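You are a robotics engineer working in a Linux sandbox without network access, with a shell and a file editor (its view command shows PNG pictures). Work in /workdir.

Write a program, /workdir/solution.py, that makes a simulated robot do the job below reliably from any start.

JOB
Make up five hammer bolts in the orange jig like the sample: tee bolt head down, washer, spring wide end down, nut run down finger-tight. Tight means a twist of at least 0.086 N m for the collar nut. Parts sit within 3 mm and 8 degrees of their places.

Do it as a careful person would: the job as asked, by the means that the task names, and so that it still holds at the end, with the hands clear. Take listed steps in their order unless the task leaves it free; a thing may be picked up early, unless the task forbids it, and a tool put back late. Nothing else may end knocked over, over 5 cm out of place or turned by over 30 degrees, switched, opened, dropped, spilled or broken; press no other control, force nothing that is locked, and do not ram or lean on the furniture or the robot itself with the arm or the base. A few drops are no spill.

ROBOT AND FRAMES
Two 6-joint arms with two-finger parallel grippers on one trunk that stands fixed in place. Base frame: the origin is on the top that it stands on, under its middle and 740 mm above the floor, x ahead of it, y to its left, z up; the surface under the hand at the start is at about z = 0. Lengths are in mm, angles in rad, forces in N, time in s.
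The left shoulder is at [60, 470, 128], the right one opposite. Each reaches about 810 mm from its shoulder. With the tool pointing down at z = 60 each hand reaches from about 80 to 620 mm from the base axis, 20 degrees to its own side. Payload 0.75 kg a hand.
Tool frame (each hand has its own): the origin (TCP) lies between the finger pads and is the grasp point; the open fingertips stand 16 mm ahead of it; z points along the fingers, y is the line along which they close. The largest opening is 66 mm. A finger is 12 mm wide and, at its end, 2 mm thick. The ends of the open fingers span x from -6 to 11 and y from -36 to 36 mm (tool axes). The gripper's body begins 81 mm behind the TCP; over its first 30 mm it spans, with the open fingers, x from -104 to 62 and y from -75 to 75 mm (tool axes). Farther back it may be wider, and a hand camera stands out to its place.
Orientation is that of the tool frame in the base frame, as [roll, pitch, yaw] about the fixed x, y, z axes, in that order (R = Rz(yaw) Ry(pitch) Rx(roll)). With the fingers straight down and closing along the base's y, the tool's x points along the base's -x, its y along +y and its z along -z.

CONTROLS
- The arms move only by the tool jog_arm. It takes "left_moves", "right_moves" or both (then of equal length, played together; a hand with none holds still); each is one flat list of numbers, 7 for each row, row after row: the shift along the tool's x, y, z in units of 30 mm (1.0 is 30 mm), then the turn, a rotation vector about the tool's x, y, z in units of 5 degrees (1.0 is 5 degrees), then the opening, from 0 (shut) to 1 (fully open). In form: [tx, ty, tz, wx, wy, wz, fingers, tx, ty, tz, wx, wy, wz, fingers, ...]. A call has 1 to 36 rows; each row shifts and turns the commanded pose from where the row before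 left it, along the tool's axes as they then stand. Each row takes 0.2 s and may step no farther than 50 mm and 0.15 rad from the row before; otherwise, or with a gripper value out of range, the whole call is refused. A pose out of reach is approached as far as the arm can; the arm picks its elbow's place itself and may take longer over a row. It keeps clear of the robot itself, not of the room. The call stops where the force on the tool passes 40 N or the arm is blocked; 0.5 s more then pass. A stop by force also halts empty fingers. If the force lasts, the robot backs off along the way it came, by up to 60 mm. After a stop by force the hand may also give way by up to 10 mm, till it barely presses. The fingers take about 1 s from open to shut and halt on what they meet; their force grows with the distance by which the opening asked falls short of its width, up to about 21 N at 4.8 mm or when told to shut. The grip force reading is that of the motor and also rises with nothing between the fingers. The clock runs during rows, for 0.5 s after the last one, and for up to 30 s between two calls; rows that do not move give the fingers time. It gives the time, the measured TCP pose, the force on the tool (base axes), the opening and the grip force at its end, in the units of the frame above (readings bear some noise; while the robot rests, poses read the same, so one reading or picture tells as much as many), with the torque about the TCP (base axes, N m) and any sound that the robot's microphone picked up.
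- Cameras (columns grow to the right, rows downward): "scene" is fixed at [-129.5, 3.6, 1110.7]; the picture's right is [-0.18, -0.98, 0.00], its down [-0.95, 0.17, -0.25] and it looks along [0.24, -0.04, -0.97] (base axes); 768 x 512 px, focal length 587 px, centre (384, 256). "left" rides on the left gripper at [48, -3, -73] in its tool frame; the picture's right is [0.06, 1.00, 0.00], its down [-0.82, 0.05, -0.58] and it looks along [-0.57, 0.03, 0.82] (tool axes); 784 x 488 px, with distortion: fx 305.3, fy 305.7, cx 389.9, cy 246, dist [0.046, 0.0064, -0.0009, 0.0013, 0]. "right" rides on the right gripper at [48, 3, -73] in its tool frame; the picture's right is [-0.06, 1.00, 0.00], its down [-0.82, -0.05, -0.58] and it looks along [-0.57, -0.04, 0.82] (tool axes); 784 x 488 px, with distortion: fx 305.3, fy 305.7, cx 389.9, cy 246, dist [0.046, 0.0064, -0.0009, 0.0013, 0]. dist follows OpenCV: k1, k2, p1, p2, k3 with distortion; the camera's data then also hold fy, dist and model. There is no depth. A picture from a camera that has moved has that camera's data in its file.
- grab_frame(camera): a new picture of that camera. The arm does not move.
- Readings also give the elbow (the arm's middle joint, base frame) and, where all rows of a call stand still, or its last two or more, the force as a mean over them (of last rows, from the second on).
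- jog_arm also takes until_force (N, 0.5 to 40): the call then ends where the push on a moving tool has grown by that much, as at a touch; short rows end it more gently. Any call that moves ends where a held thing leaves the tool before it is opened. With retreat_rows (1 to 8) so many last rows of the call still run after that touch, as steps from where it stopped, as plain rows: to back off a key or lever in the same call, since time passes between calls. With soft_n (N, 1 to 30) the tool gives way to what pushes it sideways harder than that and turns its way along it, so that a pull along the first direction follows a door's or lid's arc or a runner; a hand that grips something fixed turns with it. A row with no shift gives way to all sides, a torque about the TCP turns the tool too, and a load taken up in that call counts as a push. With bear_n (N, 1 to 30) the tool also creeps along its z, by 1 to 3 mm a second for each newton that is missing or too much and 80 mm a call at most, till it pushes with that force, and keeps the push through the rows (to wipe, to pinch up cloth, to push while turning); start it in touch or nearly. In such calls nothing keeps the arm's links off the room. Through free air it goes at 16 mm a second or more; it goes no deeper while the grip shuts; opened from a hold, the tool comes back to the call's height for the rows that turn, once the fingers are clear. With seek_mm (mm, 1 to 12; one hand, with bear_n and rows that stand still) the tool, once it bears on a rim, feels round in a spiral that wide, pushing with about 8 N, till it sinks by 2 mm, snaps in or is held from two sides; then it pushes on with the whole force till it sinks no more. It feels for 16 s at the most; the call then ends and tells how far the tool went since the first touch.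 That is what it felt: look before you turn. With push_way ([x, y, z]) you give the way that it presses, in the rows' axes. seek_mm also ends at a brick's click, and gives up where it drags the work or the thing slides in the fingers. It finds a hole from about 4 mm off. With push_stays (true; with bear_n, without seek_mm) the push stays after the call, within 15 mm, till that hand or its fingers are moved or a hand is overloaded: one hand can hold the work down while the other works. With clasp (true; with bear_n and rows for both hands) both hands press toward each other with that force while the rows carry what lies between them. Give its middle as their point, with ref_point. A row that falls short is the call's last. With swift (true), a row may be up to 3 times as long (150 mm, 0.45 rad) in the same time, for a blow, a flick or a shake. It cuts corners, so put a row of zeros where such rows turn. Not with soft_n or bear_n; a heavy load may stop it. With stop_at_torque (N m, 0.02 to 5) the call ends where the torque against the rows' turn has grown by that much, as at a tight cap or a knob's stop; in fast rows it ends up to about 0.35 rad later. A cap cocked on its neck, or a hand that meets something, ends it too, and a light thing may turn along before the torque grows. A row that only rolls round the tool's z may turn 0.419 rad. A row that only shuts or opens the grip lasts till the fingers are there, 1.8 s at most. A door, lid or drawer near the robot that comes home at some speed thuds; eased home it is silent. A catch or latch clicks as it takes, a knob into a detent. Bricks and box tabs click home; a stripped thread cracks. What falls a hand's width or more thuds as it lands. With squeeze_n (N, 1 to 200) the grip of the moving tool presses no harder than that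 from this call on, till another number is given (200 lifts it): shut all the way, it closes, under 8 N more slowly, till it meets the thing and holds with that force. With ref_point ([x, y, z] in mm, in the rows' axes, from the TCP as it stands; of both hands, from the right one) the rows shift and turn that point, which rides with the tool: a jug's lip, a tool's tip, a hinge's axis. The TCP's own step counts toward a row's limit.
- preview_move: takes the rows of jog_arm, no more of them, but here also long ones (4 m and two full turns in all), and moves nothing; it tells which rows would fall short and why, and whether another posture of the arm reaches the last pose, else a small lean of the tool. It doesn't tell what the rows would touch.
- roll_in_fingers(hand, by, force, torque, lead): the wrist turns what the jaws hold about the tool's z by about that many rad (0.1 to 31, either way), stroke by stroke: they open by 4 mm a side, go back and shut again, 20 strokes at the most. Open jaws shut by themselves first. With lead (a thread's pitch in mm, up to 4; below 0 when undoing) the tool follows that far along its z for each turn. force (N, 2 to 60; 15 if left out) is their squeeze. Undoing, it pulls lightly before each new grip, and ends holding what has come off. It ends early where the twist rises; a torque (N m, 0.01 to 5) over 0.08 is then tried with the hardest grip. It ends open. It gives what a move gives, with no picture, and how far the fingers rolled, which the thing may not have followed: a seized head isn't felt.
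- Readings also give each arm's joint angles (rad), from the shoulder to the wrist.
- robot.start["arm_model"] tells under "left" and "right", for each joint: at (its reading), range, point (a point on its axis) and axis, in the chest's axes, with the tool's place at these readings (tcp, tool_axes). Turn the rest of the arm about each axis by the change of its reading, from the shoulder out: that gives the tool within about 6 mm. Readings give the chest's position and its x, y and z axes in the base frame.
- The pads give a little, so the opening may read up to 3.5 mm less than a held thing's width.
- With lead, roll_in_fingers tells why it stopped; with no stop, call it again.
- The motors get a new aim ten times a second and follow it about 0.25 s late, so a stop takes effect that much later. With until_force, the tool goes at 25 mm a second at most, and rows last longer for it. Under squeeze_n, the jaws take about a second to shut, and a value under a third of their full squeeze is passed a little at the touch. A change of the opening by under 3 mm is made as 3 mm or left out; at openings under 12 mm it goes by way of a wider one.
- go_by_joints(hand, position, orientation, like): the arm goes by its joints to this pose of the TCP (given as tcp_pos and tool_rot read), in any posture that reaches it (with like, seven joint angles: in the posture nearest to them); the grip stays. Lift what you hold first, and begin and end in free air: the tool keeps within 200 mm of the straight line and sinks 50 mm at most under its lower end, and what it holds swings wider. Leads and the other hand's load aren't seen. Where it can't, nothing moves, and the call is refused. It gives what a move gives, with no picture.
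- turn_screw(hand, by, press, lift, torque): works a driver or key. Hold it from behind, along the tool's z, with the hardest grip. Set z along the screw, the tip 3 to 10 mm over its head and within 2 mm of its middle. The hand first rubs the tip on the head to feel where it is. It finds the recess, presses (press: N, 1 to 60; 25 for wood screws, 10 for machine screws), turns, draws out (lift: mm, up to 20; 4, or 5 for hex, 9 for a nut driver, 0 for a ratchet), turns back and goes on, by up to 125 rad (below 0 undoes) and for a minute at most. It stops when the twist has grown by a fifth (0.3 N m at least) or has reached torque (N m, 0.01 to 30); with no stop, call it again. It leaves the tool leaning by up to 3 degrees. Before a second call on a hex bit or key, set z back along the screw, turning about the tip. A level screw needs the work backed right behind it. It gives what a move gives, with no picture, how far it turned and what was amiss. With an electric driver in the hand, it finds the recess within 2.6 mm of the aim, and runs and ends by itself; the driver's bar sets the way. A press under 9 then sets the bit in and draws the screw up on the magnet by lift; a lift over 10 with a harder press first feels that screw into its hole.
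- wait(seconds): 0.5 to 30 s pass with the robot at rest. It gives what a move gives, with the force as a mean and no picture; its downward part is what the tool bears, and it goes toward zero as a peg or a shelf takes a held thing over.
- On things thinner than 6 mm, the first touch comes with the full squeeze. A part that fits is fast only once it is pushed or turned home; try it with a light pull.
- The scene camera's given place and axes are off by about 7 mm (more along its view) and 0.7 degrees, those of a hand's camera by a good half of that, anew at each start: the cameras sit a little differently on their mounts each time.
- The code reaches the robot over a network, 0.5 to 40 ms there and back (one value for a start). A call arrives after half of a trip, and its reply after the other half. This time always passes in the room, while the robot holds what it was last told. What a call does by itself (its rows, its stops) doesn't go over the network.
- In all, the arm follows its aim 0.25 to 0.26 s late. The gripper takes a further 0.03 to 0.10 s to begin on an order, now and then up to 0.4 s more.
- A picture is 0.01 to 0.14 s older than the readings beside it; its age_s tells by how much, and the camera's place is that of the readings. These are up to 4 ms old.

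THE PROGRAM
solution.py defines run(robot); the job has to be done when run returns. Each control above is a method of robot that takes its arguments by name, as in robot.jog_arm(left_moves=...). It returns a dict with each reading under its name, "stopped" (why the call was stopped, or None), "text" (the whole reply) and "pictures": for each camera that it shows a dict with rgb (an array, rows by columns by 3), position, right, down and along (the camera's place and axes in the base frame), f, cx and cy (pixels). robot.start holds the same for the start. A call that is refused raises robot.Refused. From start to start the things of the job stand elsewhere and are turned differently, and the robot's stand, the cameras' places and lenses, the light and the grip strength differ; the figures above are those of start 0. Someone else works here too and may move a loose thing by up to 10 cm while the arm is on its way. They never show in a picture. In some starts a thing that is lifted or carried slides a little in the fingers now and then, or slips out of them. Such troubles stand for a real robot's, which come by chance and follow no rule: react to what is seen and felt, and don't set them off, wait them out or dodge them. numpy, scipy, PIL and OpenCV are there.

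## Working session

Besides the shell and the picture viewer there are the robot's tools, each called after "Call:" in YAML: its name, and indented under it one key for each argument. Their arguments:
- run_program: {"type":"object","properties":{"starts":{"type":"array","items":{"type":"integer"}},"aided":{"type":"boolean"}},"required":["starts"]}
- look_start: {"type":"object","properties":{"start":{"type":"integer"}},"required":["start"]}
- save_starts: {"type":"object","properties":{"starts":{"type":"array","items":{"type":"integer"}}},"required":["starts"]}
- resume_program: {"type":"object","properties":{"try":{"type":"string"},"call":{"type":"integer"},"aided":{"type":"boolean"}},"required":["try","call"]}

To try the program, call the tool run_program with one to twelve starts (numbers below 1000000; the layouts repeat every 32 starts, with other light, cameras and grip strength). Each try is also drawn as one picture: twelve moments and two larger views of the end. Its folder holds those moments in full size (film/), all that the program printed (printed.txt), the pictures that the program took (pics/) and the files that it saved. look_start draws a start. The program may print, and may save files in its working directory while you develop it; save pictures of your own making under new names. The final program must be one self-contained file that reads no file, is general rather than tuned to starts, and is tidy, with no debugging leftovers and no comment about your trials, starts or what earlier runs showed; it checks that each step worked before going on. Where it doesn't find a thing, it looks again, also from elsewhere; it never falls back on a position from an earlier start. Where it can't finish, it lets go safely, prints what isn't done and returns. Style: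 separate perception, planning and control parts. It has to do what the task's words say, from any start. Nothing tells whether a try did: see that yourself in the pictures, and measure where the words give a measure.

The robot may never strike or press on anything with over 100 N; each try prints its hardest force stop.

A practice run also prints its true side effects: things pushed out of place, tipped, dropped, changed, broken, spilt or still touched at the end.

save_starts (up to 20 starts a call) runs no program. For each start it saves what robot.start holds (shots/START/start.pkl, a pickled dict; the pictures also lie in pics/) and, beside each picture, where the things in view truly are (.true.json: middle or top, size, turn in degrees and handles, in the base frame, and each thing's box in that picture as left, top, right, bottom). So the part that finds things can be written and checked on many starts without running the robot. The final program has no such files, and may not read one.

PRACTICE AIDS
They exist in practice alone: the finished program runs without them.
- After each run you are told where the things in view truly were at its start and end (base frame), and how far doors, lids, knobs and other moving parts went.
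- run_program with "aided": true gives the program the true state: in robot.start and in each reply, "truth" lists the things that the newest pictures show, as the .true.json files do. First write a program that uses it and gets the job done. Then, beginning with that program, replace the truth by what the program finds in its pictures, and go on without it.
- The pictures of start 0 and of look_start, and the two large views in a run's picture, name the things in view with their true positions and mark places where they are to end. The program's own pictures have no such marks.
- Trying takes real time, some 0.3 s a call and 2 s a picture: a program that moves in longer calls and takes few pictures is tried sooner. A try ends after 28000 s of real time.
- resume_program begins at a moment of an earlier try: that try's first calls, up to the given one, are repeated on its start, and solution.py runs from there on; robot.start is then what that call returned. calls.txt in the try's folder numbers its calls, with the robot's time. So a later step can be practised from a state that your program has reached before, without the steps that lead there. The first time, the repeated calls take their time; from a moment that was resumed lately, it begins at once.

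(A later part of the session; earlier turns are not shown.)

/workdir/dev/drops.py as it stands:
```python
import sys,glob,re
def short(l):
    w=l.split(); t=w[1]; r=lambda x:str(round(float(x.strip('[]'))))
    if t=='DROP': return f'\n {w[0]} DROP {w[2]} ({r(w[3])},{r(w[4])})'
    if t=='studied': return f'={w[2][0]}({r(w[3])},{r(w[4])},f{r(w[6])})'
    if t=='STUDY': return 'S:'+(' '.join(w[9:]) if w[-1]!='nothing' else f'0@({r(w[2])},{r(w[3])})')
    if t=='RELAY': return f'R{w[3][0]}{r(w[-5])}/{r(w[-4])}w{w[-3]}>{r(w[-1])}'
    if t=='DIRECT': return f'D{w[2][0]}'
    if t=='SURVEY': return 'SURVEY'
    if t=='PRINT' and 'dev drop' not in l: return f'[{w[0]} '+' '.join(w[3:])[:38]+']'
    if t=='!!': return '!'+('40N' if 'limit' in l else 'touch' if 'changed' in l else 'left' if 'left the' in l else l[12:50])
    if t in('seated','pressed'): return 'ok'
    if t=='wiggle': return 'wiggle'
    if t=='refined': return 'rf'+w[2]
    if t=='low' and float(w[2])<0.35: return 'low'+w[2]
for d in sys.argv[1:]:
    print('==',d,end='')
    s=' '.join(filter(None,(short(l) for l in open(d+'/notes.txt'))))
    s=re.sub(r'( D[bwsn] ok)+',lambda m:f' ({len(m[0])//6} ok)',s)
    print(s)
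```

```bash
cd /workdir && python3 dev/drops.py runs/026_start{24,9,13,20,27,30} | cut -c1-1500
```

```text
== runs/026_start24SURVEY (2 ok) Db 
 169 DROP bolt (-69,219) S:b0.45/106 =b(-72,171,f0) (1 ok) Db 
 217 DROP bolt (-19,24) S:b0.56/1 =b(-22,21,f24) Db rf0.77 ok Rl35/53w12>19 rf0.19 [254 a bolt is not where it was seen.] S:b0.39/105 =b(-72,171,f2) Rl35/51w12>19 rf0.28 low0.24 !left [278 a bolt slipped out of the fingers.] S:b0.45/106 =b(-70,169,f0) Rl35/52w12>19 rf0.21 [297 a bolt is not where it was seen.] S:b0.41/106 =b(-70,170,f0) Rl35/53w12>19 rf0.20 [315 a bolt is not where it was seen.] S:b0.41/106 =b(-70,169,f0) Rl35/53w12>19 rf0.21 [333 a bolt is not where it was seen.] S:b0.41/106 =b(-70,170,f0) Rl35/52w12>19 rf0.21 [351 a bolt is not where it was seen.] S:b0.41/106 =b(-70,169,f0) Rl35/52w12>19 rf0.22 [369 a bolt is not where it was seen.] S:b0.42/106 =b(-70,169,f1) Rl35/52w12>19 rf0.20 [387 a bolt is not where it was seen.] S:b0.42/106 =b(-70,169,f0) Rl35/53w12>19 rf0.20 [405 a bolt is not where it was seen.] S:b0.42/106 =b(-70,169,f0) (1 ok) Dw 
 450 DROP washer (100,276) S:w0.86/0 =w(98,276,f17) Dw rf0.93 ok (4 ok) Rr0/0w30>1 
 683 DROP spring (-124,-170) S:s0.59/180 =s(-154,-123,f0) Rr55/30w30>95 rf0.45 S:s0.46/101 =s(-176,-76,f1) (1 ok) Rr0/2w30>1 
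 767 DROP spring (-32,-200) S:s0.61/2 =s(-34,-203,f-1) Rr0/0w30>2 rf0.63 (1 ok) Dn 
 836 DROP nut (227,-339) S:n0.72/1 =n(227,-339,f-3) (1 ok) Rr0/1w18>0 rf0.77 [885 the fingers did not close on the nut.] S:n0.76/1 =n(228,-338,f-3) Rr0/1w18>1 rf0.76 (1 ok) Rr0/0w18>1 (1 ok) Rr0/0w18>1 
 1003 DROP nut (160,-286) S:n0.79/1 =n(158,-286,f-2) Rr0/0w18>1 rf0.76 (1 ok) [1191 done: pocket 1 lacks its bolt, washer,] [1191 done: the nut in pocket 2 is not tight] [1191 done: the nut in pocket 3 is not tight] [1191 done: the nut in pocket 4 is not tight] [1191 done: the nut in pocket 5 is not tight] [1191 1191 cpu 416 wall 2294]
== runs/026_start9SURVEY Db 
 124 DROP bolt (-94,244) S:b0.56/91 =b(-63,245,f12) (3 ok) Db 
 223 DROP bolt (-32,271) S:b0.65/0 =b(-35,278,f6) Db rf0.73 ok Rl35/56w12>0 rf0.50 low0.30 rf0.61 (1 ok) Dw 
 312 DROP washer (40,304) S:w0.85/1 =w(39,306,f17) Dw rf0.94 ok Dw 
 354 DROP washer (41,365) S:w0.84/1 =w(38,366,f16) Dw rf0.94 ok Dw 
 404 DROP washer (27,152) S:w0.58/55 =w(38,153,f-1) (2 ok) S:w0.58/54 =w(38,153,f-1) S:w0.58/54 =w(38,153,f-1) S:w0.58/54 =w(38,153,f-1) S:w0.59/54 =w(38,153,f-2) S:w0.58/54 =w(38,153,f-1) S:w0.58/54 =w(38,153,f-1) S:w0.59/54 =w(38,152,f-2) S:w0.58/54 =w(38,153,f-1) S:w0.58/54 =w(38,153,f-1) Ds 
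 584 DROP spring (-112,-204) S:s0.65/2 =s(-122,-208,f0) Ds rf0.65 ok Ds 
 718 DROP spring (-100,-185) S:s0.62/3 =s(-97,-200,f-1) Ds rf0.64 ok Ds 
 887 DROP spring (-7,-11) S:s0.23/114 S:0@(-7,-11) SURVEY (1 ok) Rr0/0w30>1 (3 ok) Rr0/1w18>0 
 1062 DROP nut (74,-302) S:s0.17/4 n0.79/1 =n(73,-303,f-1) Rr0/0w18>1 rf0.77 (1 ok) Rr0/1w18>1 low0.00 [1134 the nut has gone from between the fing] S:s0.16/4 n0.78/2 =n(32,-220,f-2) Rr0/1w18>2 rf0.76 (1 ok) [1328 done: pocket 1 lacks its washer, sprin] [1328 done: the nut in pocket 2 is not tight] [1328 done: the nut in pocket 3 is not tight] [1328 done: the nut in pocket 4 is not tight] [1328 done: the nut in pocket 5 is not tight] [1328 1328 cpu 330 wall 2110]
== runs/026_start13SURVEY (1 ok) Db 
 146 DROP bolt (-34,335) S:b0.68/0 =b(-36,337,f7) Db rf0.69 ok Db 
 192 DROP bolt (-94,305) S:b0.50/91 =b(-97,335,f8) (2 ok) Rl16/56w12>19 rf0.21 [269 a bolt is not where it was seen.] S:b0.70/107 =b(-95,344,f6) Rl0/0w52>107 rf0.56 !40N [327 the hand does not get down to a bolt.] S:b0.67/107 =b(-95,344,f6) S:b0.50/92 =b(-95,344,f-2) Rl0/0w52>92 rf0.09 [1262 a bolt is not where it was seen.] S:b0.67/106 =b(-95,344,f6) Rl0/0w52>106 rf0.56 !40N [1320 the hand does not get down to a bolt.] S:b0.66/107 =b(-95,343,f6) Rl55/0w12>162 rf0.80 !40N [1412 the hand does not get down to a bolt.] S:b0.62/106 =b(-95,343,f5) S:b0.67/106 =b(-95,344,f6) Rl0/0w52>106 [1688 at 4] [1688 1688 cpu 229 wall 1360]
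== runs/026_start20SURVEY (2 ok) Db 
 177 DROP bolt (-4,47) S:b0.37/91 =b(0,-4,f23) Db [219 the bolt does not come over its place.] (1 ok) Db [287 the bolt does not come over its place.] Db 
 313 DROP bolt (-220,-46) S:b0.65/0 =b(-220,-49,f-1) Db rf0.64 ok Rr35/51w34>5 rf0.46 (1 ok) Dw 
 412 DROP washer (42,304) S:w0.85/1 =w(40,305,f17) Dw rf0.95 ok (2 ok) Rl0/0w36>0 (1 ok) Rl0/0w36>1 (1 ok) Ds 
 606 DROP spring (-74,-186) S:s0.63/0 =s(-93,-185,f0) Ds rf0.69 ok Ds 
 652 DROP spring (-54,-253) S:s0.65/0 =s(-56,-256,f1) Ds rf0.60 ok (1 ok) Ds 
 779 DROP spring (19,-72) S:s0.29/84 =s(44,-159,f1) (1 ok) S:s0.44/101 =s(46,-163,f0) S:s0.44/101 =s(46,-163,f0) S:s0.44/101 =s(46,-163,f0) S:s0.45/101 =s(46,-163,f1) S:s0.43/101 =s(46,-163,f1) S:s0.44/101 =s(46,-163,f0) S:s0.44/101 =s(46,-163,f0) S:s0.44/101 =s(46,-163,f1) S:s0.44/101 =s(46,-163,f0) (2 ok) Dn 
 982 DROP nut (127,-262) S:n0.38/179 =n(126,-264,f-8) Rr25/24w18>0 (1 ok) Rr45/41w26>95 (1 ok) [1205 done: the nut in pocket 1 is not tight] [1205 done: the nut in pocket 2 is not tight] [1205 done: the nut in pocket 3 is not tight] [1205 done: the nut in pocket 4 is not tight] [1205 done: pocket 5 lacks its spring, nut.] [1205 1205 cpu 395 wall 2233]
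== runs/026_start27SURVEY (1 ok) Db 
 141 DROP bolt (-34,274) S:b0.67/0 =b(-35,278,f6) Db rf0.66 ok Db 
 183 DROP bolt (-189,174) S:b0.42/106 =b(-134,194,f-1) (1 ok) Rl25/25w12>0 
 230 DROP bolt (-263,324) S:b0.67/0 =b(-264,323,f1) Rl25/25w12>0 rf0.14 [249 a bolt is not where it was seen.] S:b0.67/0 =b(-264,323,f1) Rl25/25w12>0 rf0.47 low0.24 (1 ok) Rl45/43w12>18 rf0.24 [312 a bolt is not where it was seen.] S:b0.38/107 =b(-134,194,f-2) Rl45/43w12>19 rf0.25 [329 a bolt is not where it was seen.] S:b0.38/107 =b(-134,194,f-2) Rl45/43w12>18 rf0.22 [346 a bolt is not where it was seen.] S:b0.40/106 =b(-134,194,f-1) Rl45/43w12>19 rf0.33 Db 
 394 DROP bolt (-151,35) S:b0.62/0 =b(-151,31,f1) Db rf0.63 ok (3 ok) Rl0/0w36>0 (1 ok) Rl0/0w36>0 
 558 DROP washer (101,274) S:w0.86/1 =w(100,275,f17) Rl0/0w36>1 rf0.95 (1 ok) Ds 
 623 DROP spring (-113,-161) S:s0.52/179 =s(-72,-130,f0) (1 ok) Ds 
 760 DROP spring (-28,-114) S:s0.08/84 S:s0.23/13 S:0@(-28,-114) SURVEY (2 ok) Rr55/30w30>95 rf0.23 [972 a spring is not where it was seen.] S:s0.49/173 =s(-77,-127,f9) Rr45/36w30>95 rf0.54 S:s0.34/82 =s(-163,26,f-2) Rl25/30w30>26 rf0.36 rf0.19 [1040 a spring is not where it was seen.] S:s0.49/177 =s(-160,37,f13) Rl55/29w30>95 rf0.38 S:s0.36/101 =s(-161,22,f3) Rr35/40w30>26 rf0.23 [1091 a spring is not where it was seen.] S:s0.38/101 =s(-161,22,f2) Rr35/40w30>26 rf0.29 Ds S:0@(120,218) S:s0.10/86 S:0@(-41,-111) S:0@(-5,219) [1177 no spring is in sight and in reach.] SURVEY Ds Dn 
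 1231 DROP nut (95,-167) S:s0.16/14 n0.76/1 =n(95,-175,f-1) Dn rf0.74 ok Dn 
 1280 DROP nut (-5,-222) S:s0.16/3 n0.75/1 =n(-4,-226,f-1) Dn rf0.75 ok Dn 
 1322 DROP nut (44,-273) S:s0.16/12 n0.78/1 =n(45,-273,f-1) Dn rf0.77 ok [1487 done: the nut in pocket 1 is not tight] [1487 done: the nut in pocket 2 is not tight] [1487 done: the nut in pocket 3 is not tight] [1487 done: pocket 4 lacks its spring, nut.] [1487 done: pocket 5 lacks its spring, nut.] [1487 1487 cpu 506 wall 2549]
== runs/026_start30SURVEY (1 ok) Db 
 152 DROP bolt (-4,98) S:b0.51/91 =b(33,84,f23) Db wiggle wiggle ok Db 
 225 DROP bolt (-95,244) S:b0.59/90 =b(-62,243,f12) (1 ok) Rl35/55w12>0 rf0.39 [271 the hand does not get down to a bolt.] S:b0.59/89 =b(-62,243,f12) Rl35/49w34>5 rf0.47 !40N Db !: thud
 
 332 DROP bolt (-98,-78) S:b0.44/56 =b(-50,-71,f-1) Rl35/51w12>5 rf0.01 [348 a bolt is not where it was seen.] S:b0.62/143 =b(40,79,f0) Rl25/24w12>95 rf0.74 !left [372 a bolt slipped out of the fingers.] S:b0.58/142 =b(35,81,f-1) Rl25/22w12>95 rf0.82 S:b0.26/136 S:0@(-140,-51) SURVEY Rl8/48w12>0 rf0.51 (1 ok) S:b0.10/128 S:0@(-44,-138) S:b0.25/102 S:b0.23/108 S:0@(-41,-58) S:b0.25/127 S:0@(-137,-50) [542 no bolt is in sight and in reach.] SURVEY S:b0.10/132 s0.11/85 S:b0.13/113 s0.09/71 S:0@(-45,-116) S:b0.26/137 s0.13/103 S:0@(-139,-50) S:0@(121,389) [618 no bolt is in sight and in reach.] SURVEY S:b0.14/123 S:0@(-37,-142) S:0@(120,217) S:b0.28/127 =b(-135,-49,f-1) Rl8/0w12>119 rf0.34 low0.26 S:b0.21/136 S:b0.11/38 S:0@(-99,-76) SURVEY S:b0.09/35 w0.41/16 s0.57/1 =s(-187,-108,f-1) S:b0.20/126 w0.29/84 =w(-96,-76,f-3) S:b0.13/121 S:b0.08/129 S:0@(-45,-129) [810 no bolt is in sight and in reach.] SURVEY S:0@(-15,387) S:0@(-10,218) S:b0.11/9 S:0@(9,218) [885 no bolt is in sight and in reach.] SURVEY S:b0.10/132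 S:b0.13/13 S:0@(-44,-138) S:b0.03/28 S:0@(-15,383) S:b0.07/25 S:0@(117,386) [958 no bolt is in sight and in reach.] SURVEY S:0@(18,391) S:b0.10/164 S:b0.12/61 S:0@(-44,-118) S:0@(-118,218) [1038 no bolt is in sight and in reach.] SURVEY S:0@(119,217) S:0@(-118,219) S:0@(-16,385) [1116 no bolt is in sight and in reach.] SURVEY Dw 
 1168 DROP washer (41,244) S:b0.18/28 w0.83/1 =w(39,245,f17) (1 ok) Dw rf0.94 ok (1 ok) Dw (1 ok) Ds rf0.62 ok Ds 
 1306 DROP spring (-29,-252) S:b0.10/25 s0.65/3 =s(-49,-252,f-1) Ds rf0.58 ok Rr8/9w30>0 [1797 at 10] [1797 1797 cpu 848 wall 2996]
```

```bash
cd /workdir; ls; wc -l src/*; cat build.py; ls runs | tail -30
```

```text
build.py
dev
pics
runs
shots
solution.py
src
start0
tmp
   142 src/a_geometry.py
   205 src/b_pictures.py
   216 src/c_landmarks.py
   219 src/d_shapes.py
    90 src/d_tfixtures.py
   321 src/d_zparts.py
   177 src/e_planning.py
   215 src/e_zmoves.py
   242 src/f_control.py
   234 src/g_bench.py
   297 src/h_handling.py
   164 src/i_job.py
  2522 total
"""build.py [final | experiment.py]"""
import sys,glob
s=''.join(open(f).read() for f in sorted(glob.glob('/workdir/src/*.py')))
a=sys.argv[1:] 
if a!=['final']:
    for f in a: s+='\n\n'+open(f).read()
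    s+=open('/workdir/dev/devtail.py').read()
compile(s,'solution.py','exec')
open('/workdir/solution.py','w').write(s)
020_start8
020_start9
021_start31
022_start12
022_start15
022_start16
022_start17
022_start18
022_start20
022_start21
022_start24
022_start26
022_start27
022_start28
022_start29
023_start24
024_start5
025_start10
026_start13
026_start17
026_start2
026_start20
026_start21
026_start22
026_start24
026_start27
026_start30
026_start5
026_start8
026_start9
```

```bash
cd /workdir; cat src/g_bench.py
```

```text
# =============================================================================
# Control: getting to know the bench
# =============================================================================

# Views of the jig: distance along it, range, heading and, to calibrate, the leans along and across it.
CALIBRATION_VIEWS = ((90, 260, -0.35, 0, 0), (110, 210, 0.35, 0, 0), (90, 240, 0, -0.45, 0),
                     (110, 210, -0.3, 0, -0.3), (100, 220, 0, 0, 0.35), (120, 200, -1.1, 0, 0),
                     (120, 220, -2.0, -0.2, 0), (100, 210, -2.9, 0, 0), (150, 300, -1.2, -0.6, 0),
                     (40, 190, 0, 0, 0))
SEARCH_VIEWS = ((70, 340, 0), (30, 360, 0), (0, 380, -0.3), (90, 380, 0.3), (40, 340, -0.6))
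SURVEY_HEADINGS = (0.0, -0.35, 0.35, 0.0, -0.9)


class Bench:
    """Both arms and what is known of the things round them."""

    def __init__(self, robot):
        self.robot = robot
        self.arms = [Arm(robot, "left"), Arm(robot, "right")]
        self.fixtures = None
        self.loose = []
        self.stacks = [[] for _ in POCKETS]
        self.tight = set()
        self.unsure = set()
        self.stale = True
        self.missed, self.lost_at = False, None
        self.leads, self.studied = [], []
        self.felt = []
        self.surveys = 0
        self.active = None

    @property
    def stacked(self):
        return sum(self.stacks, [])

    def obstacles(self, without=None):
        """All that stands on the bench, but for one part and the pegs or rails round it."""
        parts = [part for part in self.loose + self.stacked if part is not without]
        racks = [np.r_[rack[:-1], RACK_PLATE] if without and outside(rack, without.middle) < 30 * without.tumbled
                 else rack for rack in self.fixtures.racks]
        return (robot_blocks([arm.model for arm in self.arms]) + racks + self.fixtures.stands + [self.fixtures.jig]
                + self.felt + [obstacle for part in parts for obstacle in blocks_of(part)])

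    def lacking(self, kind):
        """How many more parts of this kind are needed than are known to lie about."""
        needed = sum(len(stack) <= KINDS.index(kind) for stack in self.stacks)
        return needed - sum(part.kind is kind and part.credible for part in self.loose)

    def blocks(self, arm):
        """The obstacles for travel; a bolt may have been stood anywhere."""
        anywhere = post(arm.model.shoulder, 900, BOLT.height)
        return [anywhere] + (self.obstacles() if self.fixtures else robot_blocks([arm.model]))

    def space(self, arm):
        return Space(arm.model, self.blocks(arm))

    def nearest_arms(self, place):
        return sorted(self.arms, key=lambda arm: length(arm.model.shoulder - place))

    def park(self, arm):
        arm.travel(arm.model.base @ frame([290, arm.outward * 440, 210], upright(0)), self.blocks(arm))

    def use(self, arm):
        """Gives the bench to this arm."""
        if self.active not in (None, arm):
            self.park(self.active)
        self.active = arm

    def view_of(self, arm, target, distance, rotation, slant=9 * DEGREE, tag=None):
        """A picture of the target, or None if the camera can't be taken there."""
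        pose = self.space(arm).viewpoint(target, distance, rotation, slant)
        if pose is None:
            return None
        self.use(arm)
        arm.opening = FULL_OPENING
        try:
            arm.travel(pose, self.blocks(arm))
        except Setback:
            return None
        return arm.look(tag)

    def sight_jig(self, arm, view):
        """Improves the arm's calibration by the jig in this picture."""
        doubt = arm.model.doubt(view.joints, np.clip(view.eye, -JIG_HALF[1], JIG_HALF[1]) * Y)
        empty = [pocket for pocket, stack in zip(POCKETS, self.stacks) if not stack]
        found = fit_jig(view, empty, 2.5 * doubt * view.focal[0] / view.eye[2] + 6)
        if found:
            arm.model.add(view.joints, *found)
            arm.place(view)
        return bool(found)

    def sight_fingers(self, arm, view):
        """Improves the camera's seat on the hand by the fingers in this picture."""
        found = fit_fingers(view, arm.model.given_seat, arm.gap)
        if found:
            arm.model.add(None, *found)
            view.free = past_fingers(view, arm.model.seat, arm.gap)
            arm.place(view)
        return bool(found)

    def find_jig(self, arm, guesses):
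        """Looks at the guesses (poses in the base frame), from several sides, until it has the whole jig in sight."""
        for guess in guesses:
            for along, distance, heading in SEARCH_VIEWS:
                arm.model.anchor(guess)
                view = self.view_of(arm, arm.outward * along * Y, distance, upright(arm.outward * heading))
                if view is None or not self.sight_fingers(arm, view):
                    continue
                patch = orange_patch(view.seen_from(inverse(arm.model.base) @ view.pose))
                if patch is None:
                    break
                guess, seen_length = patch
                arm.model.anchor(guess)
                if seen_length > 1.7 * JIG_HALF[1] and self.sight_fingers(arm, view) and self.sight_jig(arm, view):
                    return
        raise Setback("the jig was not found")

    def calibrate(self):
        for arm in self.arms:
            self.park(arm)
        patch = orange_patch(View(self.robot.grab_frame(camera="scene")["pictures"]["scene"]))
        guesses = ([patch[0]] if patch else []) + [frame([x, 0, 0]) for x in (300, 200, 400, 250, 350)]
        for arm in self.arms:
            self.use(arm)
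            self.find_jig(arm, guesses)
            guesses.insert(0, inverse(arm.model.base))
            sightings, fits = 0, []
            for along, distance, heading, lean_along, lean_across in CALIBRATION_VIEWS:
                rotation = turn([arm.outward * lean_along, lean_across, 0]) @ upright(arm.outward * heading)
                if view := self.view_of(arm, arm.outward * along * Y, distance, rotation):
                    sightings += self.sight_jig(arm, view)
                    fits += filter(None, [fit_fingers(view, arm.model.given_seat, arm.gap)])
            if sightings < 5 or not fits:
                raise Setback(f"the {arm.side} camera sees too little of the jig and the fingers")
            arm.model.reseat(fits)

    def sweep(self, arm, heading):
        """Pictures that cover the arm's half of the bench."""
        base = arm.model.base
        for x, lean in ((-20, 0.3), (90, 0.15), (200, 0), (310, 0), (420, 0), (530, -0.15)):
            rotation = base[:3, :3] @ turn(lean * Y) @ upright(heading)
            view = self.view_of(arm, carry(base, [x, arm.outward * 240, 0]), 330, rotation)
            if view is not None:
                yield view

    def may_hold_parts(self, place):
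        """Whether a loose part can lie at this place of the bench."""
        x, y, _ = carry(inverse(self.arms[0].model.base), place)
        robot = robot_blocks([arm.model for arm in self.arms])
        return (-70 < x < 660 and abs(y) < 520 and not self.fixtures.holds_sample(place)
                and all(outside(obstacle, place) > 0 for obstacle in robot)
                and all(length((place - pocket)[:2]) > 20 for pocket, stack in zip(POCKETS, self.stacks) if stack))

    def survey(self):
        """Looks over the whole bench for the loose parts, each time from other sides.

        Metal that no part explains is kept as a lead."""
        heading = SURVEY_HEADINGS[self.surveys % len(SURVEY_HEADINGS)]
        arms = sorted(self.arms, key=lambda arm: arm is not self.active)
        views = [view for arm in arms for view in self.sweep(arm, arm.outward * heading)]
        if not (self.fixtures and self.fixtures.stands):
            self.fixtures = find_fixtures(views)
        views = [blanked(view, self.stacked) for view in views]
        tumbled = [part for part in self.loose if part.tumbled]
        self.loose = tumbled + find_parts(views, self.fixtures, self.may_hold_parts, known=tumbled)
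        views = [blanked(view, [part for part in self.loose if part.credible]) for view in views]
        found = heaps(views, carry(self.active.model.base, 295 * X), (365, 520), 4)
        self.leads = [(place, density) for place, density in found if self.may_hold_parts(place)]
        note("SURVEY", *[f"{p.kind.name[0]}{p.score:.2f}" + ("" if p.upright else f"/{p.tilt / DEGREE:.0f}") for p in self.loose])
        note("LEADS", *[f"{p[0]:.0f},{p[1]:.0f}:{d:.2f}" for p, d in self.leads])
        self.surveys += 1
        self.stale = False

    def views_round(self, place):
        """Close pictures of a place from up to four sides."""
        views = []
        for arm in self.nearest_arms(place):
            for heading in bearing(place - arm.model.shoulder) + np.array([1.5, 0, -1.5, -2.7, 2.7, -0.8, 0.8]):
                if len(views) < 4 and (view := self.view_of(arm, place, 195, upright(heading), 24 * DEGREE, tag="study")):
                    views.append(view)
            if len(views) >= 3:
                break
        return views

    def study(self, place):
        """Looks closely for a lacking part that lies near a place, in whatever way. Returns it, or None."""
        place = place * [1, 1, 0] + 12 * Z
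        self.studied.append(place)
        self.loose = [part for part in self.loose if length((part.middle - place)[:2]) > 24]
        others = self.stacked + [part for part in self.loose if part.credible]
        views = [blanked(view, others) for view in self.views_round(place)]
        found = [(density - length(spot - place) / 200, tuple(spot)) for spot, density in heaps(views, place, (80, 80), 2)
                 if self.may_hold_parts(spot)] if len(views) > 1 else []
        kinds = [kind for kind in KINDS if self.lacking(kind) > 0] or KINDS
        for _, spot in sorted(found, reverse=True)[:2]:
            parts = [find_tumbled(views, kind, np.array(spot)) for kind in kinds]
            note("STUDY", place, len(views), np.array(spot), *[f"{p.kind.name[0]}{p.score:.2f}/{p.tilt / DEGREE:.0f}" for p in parts])
            part = max(parts, key=lambda part: part.score)
            if part.score > DISCERNIBLE:
                note("studied", part.kind.name, part.middle, part.floor)
                self.loose = [other for other in self.loose if length(other.middle - part.middle) > 12] + [part]
                return part
        note("STUDY", place, len(views), "nothing")
        return None

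    def search(self, kind):
        """Looks closely at the parts of this kind that can't be taken, and at the best leads, for one that can."""
        def promise(lead):
            near = 0 if self.lost_at is None else min(0.25, length(lead[0] - self.lost_at) / 800)
            return lead[1] - near - 0.15 * sum(length((lead[0] - place)[:2]) < 25 for place in self.studied)

        places = [part.middle for part in self.loose if part.kind is kind and part.credible]
        places += [place for place, _ in sorted(self.leads, key=promise, reverse=True)[:3]]
        self.leads = []
        if not any(part and part.kind is kind for part in map(self.study, places)):
            raise Lost(f"no {kind.name} is in sight and in reach")

    def inspect(self, index):
        """Looks at what a pocket holds."""
        pocket = POCKETS[index]
        arm = self.nearest_arms(pocket)[0]
        view = self.view_of(arm, pocket + 45 * Z, 180, upright(-0.2 * arm.outward), 47 * DEGREE, tag="stack")
        if view is None:
            raise Setback("a pocket can't be looked at")
        self.sight_jig(arm, view)
        stack = read_stack(view, pocket)
        note("STACK", index, len(self.stacks[index]), len(stack))
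        self.stale |= len(stack) < len(self.stacks[index])
        if len(stack) < len(KINDS) or stack[-1].pose[2, 3] > NUT.seat + 2:
            self.tight.discard(index)
        self.stacks[index] = stack
        self.unsure.discard(index)
```

```bash
cd /workdir; cat src/h_handling.py src/i_job.py
```

```text
# =============================================================================
# Control: handling the parts
# =============================================================================

GENTLY = {"until_force": 30}
OFF_CENTRE = 1.1
# To centre a part in the stack: the height of the fingertips, and the opening that just fits it there.
GAUGES = {WASHER: (WASHER.seat + 1.8, 35.7), SPRING: (SPRING.seat + 4, 29.4)}
LEAD = 1.75
STROKE = 5 * np.pi / 3
WRIST_RANGE = 2.9
NUT_PERCH = BOLT_TIP - 3.8
NUT_GRIP = FINGERTIP + 4.8
NUT_OPENING = 31.0
FINGER_TIGHT = 0.2


class Hands(Bench):
    """Takes parts up, sets them down and runs nuts down, and checks each of these steps."""

    def sight_loose(self, view, part):
        """Brings a loose part up to date by a close picture, or strikes it off."""
        self.loose.remove(part)
        found = None if part.tumbled else identify(view, view.project(part.middle), self.fixtures)[0]
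        note("ident", found.kind.name, found.score, found.middle - part.middle, found.tilt / DEGREE) if found and not found.credible else None
        if not (found and found.credible):
            found = refined(view, part)
            note("refined", found.score)
            if found.score < (DISCERNIBLE if part.tumbled else SURE):
                raise Lost(f"a {part.kind.name} is not where it was seen", part.middle)
        note("loose", found.kind.name, found.score, found.middle - part.middle, found.floor, found.tilt / DEGREE)
        self.loose = [other for other in self.loose if length(other.middle - found.middle) > 12] + [found]
        return found

    def sight_neighbours(self, view, part):
        """Adds the parts that have newly turned up beside this one. Returns whether there are any."""
        found = find_parts([view], self.fixtures, known=self.loose,
                           allowed=lambda place: length(place - part.middle) < 85 and self.may_hold_parts(place))
        found = [other for other in found if other.credible]
        note("neighbours", *[(p.kind.name, p.middle.round(), round(p.score, 2)) for p in found]) if found else None
        self.loose += found
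        return bool(found)

    def sight_held(self, arm, view):
        found = find_held(view, arm.held)
        note("held", found.score, difference(found.pose, arm.held.pose) * [1, 1, 1, 57, 57, 57])
        if found.score < 0.3:
            raise Setback(f"the {found.kind.name} is not seen as it was gripped")
        arm.held = found

    def close_on(self, arm, part, width):
        """Shuts the fingers on a part that lies between them."""
        if not -4.5 < arm.set_opening(0) - width < 2.5:
            raise Lost(f"the fingers did not close on the {part.kind.name}", part.middle)
        held = part.at(inverse(arm.pose) @ part.pose)
        arm.held, arm.grip_gap = held.at(shifted(held.pose, -held.middle[1] * Y)), arm.gap

    def let_go(self, arm):
        """Opens the fingers. Returns the part where it was let go."""
        part, arm.held = replace(arm.held, pose=arm.pose @ arm.held.pose, tumbled=False), None
        arm.set_opening(min(FULL_OPENING, arm.gap + part.slack))
        return part

    def rise(self, arm):
        """Lifts the hand to where it can move off; straight up as far as the arm reaches."""
        top = above(arm.pose, arm.held)
        lift = top[2, 3] - arm.pose[2, 3]
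        if joints_at(arm.model, top, WRIST_REACH) is None:
            top = self.space(arm).raised(arm.pose, top[2, 3])
        stop = arm.jog([shifted(arm.command, (lift + 10) * Z)]) if top is None else arm.go(top)
        if stop and stop != OUT_OF_REACH:
            raise Setback(f"the {arm.side} hand does not come up")

    def reach_down(self, arm, move):
        """Brings the open fingers round a part; what stops them is kept in mind as an obstacle."""
        arm.opening = move.opening
        stop = arm.go(shifted(move.poise, 3 * Z), **GENTLY)
        if not stop and arm.pose[2, 3] < move.poise[2, 3] + 10:
            if arm.settle(move.poise, upright=0.8) or arm.distance(move.poise) < 3.5:
                return
        tips = carry(arm.pose, [[PAD_MIDDLE, side * (arm.gap / 2 + 2), FINGERTIP] for side in (-1, 1)])
        self.felt += [post(tip, 3, tip[2]) for tip in tips if tip[2] < RACK_TOP + 5]
        raise Lost(f"the hand does not get down to a {move.part.kind.name}", move.part.middle)

    def take(self, arm, move):
        """Picks the part up. Returns False if things lie otherwise than planned."""
        self.use(arm)
        arm.opening = FULL_OPENING
        arm.failed_at.append(move.grasp)
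        arm.travel(above(move.grasp), self.blocks(arm))
        arm.failed_at.pop()
        view = blanked(arm.look("hover"), self.stacked)
        known = self.sight_loose(view, move.part)
        move = move.adapted(known)
        if self.sight_neighbours(view, known) or move is None:
            return False
        arm.failed_at.append(move.grasp)
        self.reach_down(arm, move)
        view = arm.look("low")
        part = refined(view, known)
        note("low", part.score, part.middle - known.middle, difference(move.poise, arm.pose)[:3])
        move = move.adapted(part)
        if part.score < (FAINT if part.tumbled else DISCERNIBLE) or move is None:
            raise Lost(f"the {part.kind.name} has gone from between the fingers", known.middle)
        part.imprint = Imprint(view, part)
        arm.settle(move.poise, across=1.5, upright=1.5)
        if move.touch:
            arm.press(move.grasp, 2.5)
        self.close_on(arm, part, move.width)
        self.loose.remove(known)
        self.felt = []
        arm.failed_at.pop()
        self.rise(arm)
        return True

    def stand_aside(self, arm, release):
        """Sets the held part down on the table, and looks how it has come to rest."""
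        spot = carry(release, arm.held.middle) * [1, 1, 0]
        arm.travel(above(release, arm.held), self.blocks(arm))
        arm.go(shifted(release, 16 * Z))
        found = find_held(arm.look("aside"), arm.held)
        note("held", found.score, difference(found.pose, arm.held.pose) * [1, 1, 1, 57, 57, 57])
        arm.held = found if found.score > FAINT else arm.held
        release = lowered(arm.held, release[:3, :3], spot)
        if not arm.go(shifted(release, 3 * Z), pace=6, **GENTLY):
            arm.press(release, 2)
        part = self.let_go(arm)
        if part.tilt > 1:
            self.missed, self.lost_at = True, part.middle
            return self.rise(arm)
        self.loose.append(part)
        self.rise(arm)
        self.sight_loose(blanked(arm.look("stood"), self.stacked), part)

    def line_up(self, arm, release, index):
        """Brings the held part just over the mouth of a pocket, or the tip of the bolt in it.

        Returns the tool's pose that seats it."""
        self.unsure.add(index)
        kind = arm.held.kind
        height = (JIG_TOP if kind is BOLT else BOLT_TIP) + 3.5 - kind.seat
        if kind is BOLT:
            arm.go(shifted(release, (height + 10) * Z))
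        self.sight_jig(arm, view := arm.look("over"))
        self.sight_held(arm, view)
        release = seated(arm.held, release[:3, :3], POCKETS[index])
        if arm.held.at(release @ arm.held.pose).tilt > 7 * DEGREE or lean_of(release) > 0.45:
            raise Setback(f"the {kind.name} has slid in the fingers")
        entry = shifted(release, height * Z)
        arm.go(entry)
        if not (arm.settle(entry, upright=1.8) or arm.settle(entry, across=1.2, upright=2.8)):
            raise Setback(f"the {kind.name} does not come over its place")
        note("entry", difference(arm.pose, entry)[:3])
        return release

    def lower_into_seat(self, arm, release):
        """Lowers the held part to its seat, or the fingertips to just over the jig. Returns whether it got there."""
        drop = JIG_TOP + 1.5 - lowest(release, FINGERTIPS)
        release = shifted(release, max(0.0, drop) * Z)
        stop = arm.go(shifted(release, 2.5 * Z), pace=6, **GENTLY)
        if not stop and arm.pose[2, 3] - release[2, 3] > 6:
            note("wiggle", difference(arm.pose, release)[:3])
            stop = arm.wiggle()
        if not stop and arm.pose[2, 3] - release[2, 3] < 7:
            arm.settle(shifted(release, 2 * Z), across=0.8, upright=2.0, tries=3)
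            stop = arm.press(release, 2.5 if drop < -2.5 else 0.0)
        note("down", difference(arm.pose, release)[:3], stop)
        return not stop and arm.pose[2, 3] - release[2, 3] < 4.5

    def put_on(self, arm, release, index):
        """Puts the held bolt into a pocket, or the held washer or spring over the bolt there."""
        kind, pocket = arm.held.kind, POCKETS[index]
        for _ in range(3):
            arm.travel(above(release, arm.held), self.blocks(arm))
            release = self.line_up(arm, release, index)
            if self.lower_into_seat(arm, release):
                break
            self.rise(arm)
        else:
            raise Setback(f"the {kind.name} does not go down")
        part = self.let_go(arm)
        part = find_seated(arm.look("seated"), part, pocket)
        note("seated", part.score, part.pose[:3, 3] - pocket)
        if part.score < 0.3 or length((part.pose[:3, 3] - pocket)[:2]) > (3 if kind is BOLT else 5.5):
            raise Lost(f"the {kind.name} is not seen in its seat", pocket)
        self.rise(arm)
        self.stacks[index].append(part)
        self.unsure.discard(index)

    def start_nut(self, arm, release, index):
        """Sets the held nut on the bolt's tip."""
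        arm.travel(above(release, arm.held), self.blocks(arm))
        for _ in range(4):
            release = self.line_up(arm, frame(rotation=upright(heading_of(arm.pose))), index)
            arm.go(shifted(release, (NUT_PERCH - 1.5 - NUT.seat) * Z), pace=3)
            self.sight_held(arm, arm.look("pressed"))
            nut = arm.held.at(arm.pose @ arm.held.pose)
            note("pressed", nut.pose[:3, 3] - POCKETS[index], nut.tilt / DEGREE)
            if nut.pose[2, 3] < BOLT_TIP - 1.5 and length((nut.pose[:3, 3] - POCKETS[index])[:2]) < 3:
                arm.held = None
                self.stacks[index].append(nut)
                return
            arm.go(shifted(release, (BOLT_TIP + 6 - NUT.seat) * Z))
        raise Setback("the nut does not sink on to the bolt's tip")

    def return_to_nut(self, arm, index):
        """Brings the open hand round a nut that has been left loose on its bolt."""
        pocket, nut = POCKETS[index], self.stacks[index][-1]
        grasp = frame(pocket + (nut.pose[2, 3] + NUT_GRIP) * Z, upright(bearing(pocket - arm.model.shoulder)))
        self.use(arm)
        self.unsure.add(index)
        arm.opening = NUT_OPENING + 6
        arm.travel(above(grasp), self.blocks(arm))
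        if arm.go(grasp, **GENTLY):
            raise Setback("the hand does not get down to a nut on its bolt")

    def sight_nut(self, arm, index, height):
        """Opens the fingers and finds the nut between them, which should be at about that height."""
        pocket = POCKETS[index]
        arm.set_opening(NUT_OPENING)
        nut = find_nut(arm.look("turned"), pocket, height)
        off = nut.pose[:3, 3] - pocket
        note("nut", nut.score, off - NUT.seat * Z, height - NUT.seat, nut.tilt / DEGREE, wrapped(bearing(nut.pose[:3, 0]) - heading_of(arm.pose), NUT.period) / DEGREE)
        if nut.score < 0.3 or length(off[:2]) > 3:
            raise Lost("the nut is not seen on its bolt", pocket)
        self.stacks[index][-1] = nut
        return nut

    def gauge(self, arm, kind, pocket):
        """Closes the fingers round a washer or spring in the stack just so far that it slides to the middle."""
        height, width = GAUGES[kind]
        top = arm.pose
        low = frame(pocket + (height + FINGERTIP) * Z, upright(heading_of(top)))
        arm.opening = width + 12
        if not arm.go(shifted(low, 3 * Z), pace=6, **GENTLY) and arm.settle(low, tries=8):
            arm.set_opening(width)
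        note("gauge", kind.name, difference(arm.pose, low)[:3], arm.gap)
        arm.opening = width + 12
        arm.go(top, pace=8)

    def centre_stack(self, arm, nut, index):
        """Looks from two sides at the washer and the spring under a loose nut, and centres them."""
        pocket = POCKETS[index]
        for _ in range(2):
            arm.roll(-np.sign(arm.wrist) * np.pi / 2)
            view = arm.look("centre")
            for kind, allowed in itertools.product(GAUGES, (OFF_CENTRE, 2 * OFF_CENTRE)):
                note("side", kind.name, sideways(view, kind, pocket, nut)) if allowed == OFF_CENTRE else None
                if abs(sideways(view, kind, pocket, nut)) > allowed:
                    self.gauge(arm, kind, pocket)
                    view = arm.look("centre")

    def grip_nut(self, arm, nut, index):
        """Winds the open hand back, shuts it on two flats of a nut and bears on it, to follow it down."""
        back = NUT.period / 2 - WRIST_RANGE - arm.wrist
        arm.roll(back + wrapped(heading_of(arm.pose) - back - bearing(nut.pose[:3, 0]), NUT.period))
        grasp = frame(POCKETS[index] + (nut.pose[2, 3] + NUT_GRIP) * Z, upright(heading_of(arm.pose)))
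        if not (arm.settle(grasp, upright=0.9) or arm.settle(grasp, across=1.2, upright=1.6)):
            raise Setback("the hand does not come round the nut")
        if not -3 < arm.set_opening(0) - NUT.grip.width < 3:
            raise Setback("the fingers did not close on the nut's flats")
        arm.press(arm.pose, 2.0)

    def turn_nut(self, arm, pace):
        """One stroke. Returns how far the hand turned, and whether the nut is tight."""
        begin, gap = arm.wrist, arm.gap
        stop = arm.roll(min(STROKE, WRIST_RANGE - 0.2 - begin), pace, stop_at_torque=0.08)
        note("stroke", arm.wrist - begin, arm.twist, arm.gap - gap, arm.pose[2, 3], stop and "stop")
        for _ in range(10 if stop or arm.twist > 0.12 else 0):
            if arm.twist > FINGER_TIGHT and arm.rest().twist > FINGER_TIGHT or arm.gap > gap + 0.7:
                return arm.wrist - begin, True
            if arm.wrist < WRIST_RANGE:
                arm.roll(0.03 if arm.twist > 0.1 else 0.05)
            note("step", arm.wrist - begin, arm.twist, arm.gap - gap)
        return arm.wrist - begin, False

    def run_down(self, arm, index):
        """Turns the nut that is between the fingers down, stroke by stroke, until it is finger-tight."""
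        nut = self.sight_nut(arm, index, min(self.stacks[index][-1].pose[2, 3], NUT_PERCH))
        height, tight = nut.pose[2, 3], False
        for _ in range(14):
            if height < NUT.seat + 1.5:
                self.centre_stack(arm, nut, index)
            self.grip_nut(arm, nut.at(shifted(nut.pose, (height - nut.pose[2, 3]) * Z)), index)
            turned, tight = self.turn_nut(arm, 0.4 if height > NUT.seat + 3.5 else 0.18)
            height = max(NUT.seat, height - turned / (2 * np.pi) * LEAD)
            nut = self.sight_nut(arm, index, height)
            height = (height + nut.pose[2, 3]) / 2
            if tight:
                break
        if not tight or abs(nut.pose[2, 3] - NUT.seat) > 2:
            raise Setback("the nut does not run down to the spring")
        self.rise(arm)
        self.tight.add(index)
        self.unsure.discard(index)


# =============================================================================
# The job
# =============================================================================

PATIENCE = 12
MOST_STEPS = 120


class Job(Hands):
    """Decides which part goes where next, and gets over setbacks."""

    def wanting(self, kind):
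        """The pockets in which a part of this kind comes next."""
        return [index for index, stack in enumerate(self.stacks) if len(stack) == KINDS.index(kind)]

    def untightened(self):
        return [index for index, stack in enumerate(self.stacks) if len(stack) == len(KINDS) and index not in self.tight]

    def progress(self):
        return sum(len(stack) for stack in self.stacks) + len(self.tight)

    def candidates(self, kind):
        return sorted((part for part in self.loose if part.kind is kind and part.credible), key=merit, reverse=True)

    def plan(self, arm, part, releases):
        return plan_move(Space(arm.model, self.obstacles(part)), grasps(part, self.fixtures), releases, arm.allows)

    def direct(self, parts):
        """An arm, a move and a pocket that bring one of the parts straight to its seat, or None."""
        for part in parts:
            for arm in self.nearest_arms(part.middle) if part.upright else []:
                for index in sorted(self.wanting(part.kind), key=lambda i: length(POCKETS[i] - arm.model.shoulder)):
                    move = self.plan(arm, part, lambda held: onto_pocket(held, POCKETS[index]))
                    if move:
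                        return arm, move, index
        return None

    def spots(self, part):
        return free_spots([arm.model for arm in self.arms], self.obstacles(part), part.middle)

    def relay(self, parts):
        """An arm and a move that set one of the parts where it can be taken better, or None."""
        for anyhow, part in itertools.product((False, True), parts):
            tilt = None if anyhow else ON_ITS_SIDE if part.tilt > 135 * DEGREE else 0
            for spot in self.spots(part):
                if (anyhow or part.upright) and length((spot - part.middle)[:2]) < 30:
                    continue
                for arm in self.nearest_arms(part.middle):
                    move = self.plan(arm, part, lambda held: onto_table(held, spot, tilt))
                    if move:
                        return arm, move
        return None

    def advance(self, kind):
        """Brings one part of this kind to its seat, or nearer to it."""
        parts = self.candidates(kind)[:len(self.wanting(kind))]
        if kind is NUT and self.untightened():
            index = self.untightened()[0]
            arm = self.nearest_arms(POCKETS[index])[0]
            self.return_to_nut(arm, index)
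            self.run_down(arm, index)
        elif plan := self.direct(parts):
            arm, move, index = plan
            note("DIRECT", kind.name, arm.side, move.part.middle, index, lean_of(move.grasp) / DEGREE)
            if self.take(arm, move):
                if kind is NUT:
                    self.start_nut(arm, move.release, index)
                    self.run_down(arm, index)
                else:
                    self.put_on(arm, move.release, index)
        elif plan := self.relay(parts):
            arm, move = plan
            note("RELAY", kind.name, arm.side, move.part.middle, move.release[:3, 3], lean_of(move.grasp) / DEGREE, lean_of(move.release) / DEGREE, move.width, "to", move.held.at(move.release @ move.held.pose).tilt / DEGREE)
            if self.take(arm, move):
                self.stand_aside(arm, move.release)
        else:
            self.felt = []
            for arm in self.arms:
                arm.failed_at.clear()
            self.search(kind)

    def free_hand(self):
        """Lifts the hand out, and stands on the table what it still holds."""
        arm = self.active
        if not arm.held and arm.opening == 0:
            arm.set_opening(min(FULL_OPENING, arm.gap + 16))
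        self.rise(arm)
        if arm.held:
            space = Space(arm.model, self.obstacles())
            options = [(cost + strain(arm.model, release), release)
                       for spot in self.spots(arm.held.at(arm.pose @ arm.held.pose))
                       for tilt in (0, None) for cost, release in onto_table(arm.held, spot, tilt)]
            options.sort(key=lambda option: option[0])
            release = next((pose for _, pose in options if approachable(space, pose, arm.gap + 16, 5, arm.held)), None)
            if release is None:
                raise Setback(f"there is no room to set the {arm.held.kind.name} down")
            self.stand_aside(arm, release)

    def take_stock(self):
        """Looks again at whatever a setback has put in doubt."""
        for index in sorted(self.unsure):
            self.inspect(index)
        if self.missed:
            self.missed = False
            self.stale |= self.study(self.lost_at) is None
        if self.stale:
            self.survey()

    def recover(self, setback):
        """Tells of a setback, and frees the hand; gives up if that keeps failing."""
        for _ in range(4):
            print(f"Setback: {setback}.")
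            if isinstance(setback, Lost) and setback.place is None:
                self.stale = True
            elif isinstance(setback, Lost):
                self.missed, self.lost_at = True, setback.place
            try:
                return self.free_hand()
            except Setback as another:
                setback = another
        raise setback

    def work(self):
        """Goes on while anything is left that can be done; looks all the pockets over before it ends."""
        self.calibrate()
        fruitless, best, looked_over = dict.fromkeys(KINDS, 0), 0, False
        for _ in range(MOST_STEPS):
            try:
                self.take_stock()
                kinds = [kind for kind in KINDS if fruitless[kind] < PATIENCE
                         and (self.wanting(kind) or kind is NUT and self.untightened())]
                if kinds:
                    fruitless[kinds[0]] += 1
                    looked_over = False
                    self.advance(kinds[0])
                    if self.progress() > best:
                        best, fruitless[kinds[0]] = self.progress(), 0
                elif looked_over:
                    return
                else:
                    self.unsure, looked_over = set(range(len(POCKETS))), True
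            except Setback as setback:
                self.recover(setback)

    def report(self):
        for index, stack in enumerate(self.stacks):
            if len(stack) < len(KINDS):
                print(f"Not done: pocket {index + 1} lacks its {', '.join(kind.name for kind in KINDS[len(stack):])}.")
            elif index not in self.tight:
                print(f"Not done: the nut in pocket {index + 1} is not tight.")
        if len(self.tight) == len(POCKETS):
            print("All five hammer bolts are made up.")


def run(robot):
    job = Job(robot)
    try:
        job.work()
        job.park(job.active)
    except Setback as setback:
        print(f"Giving up: {setback}.")
    job.report()
```

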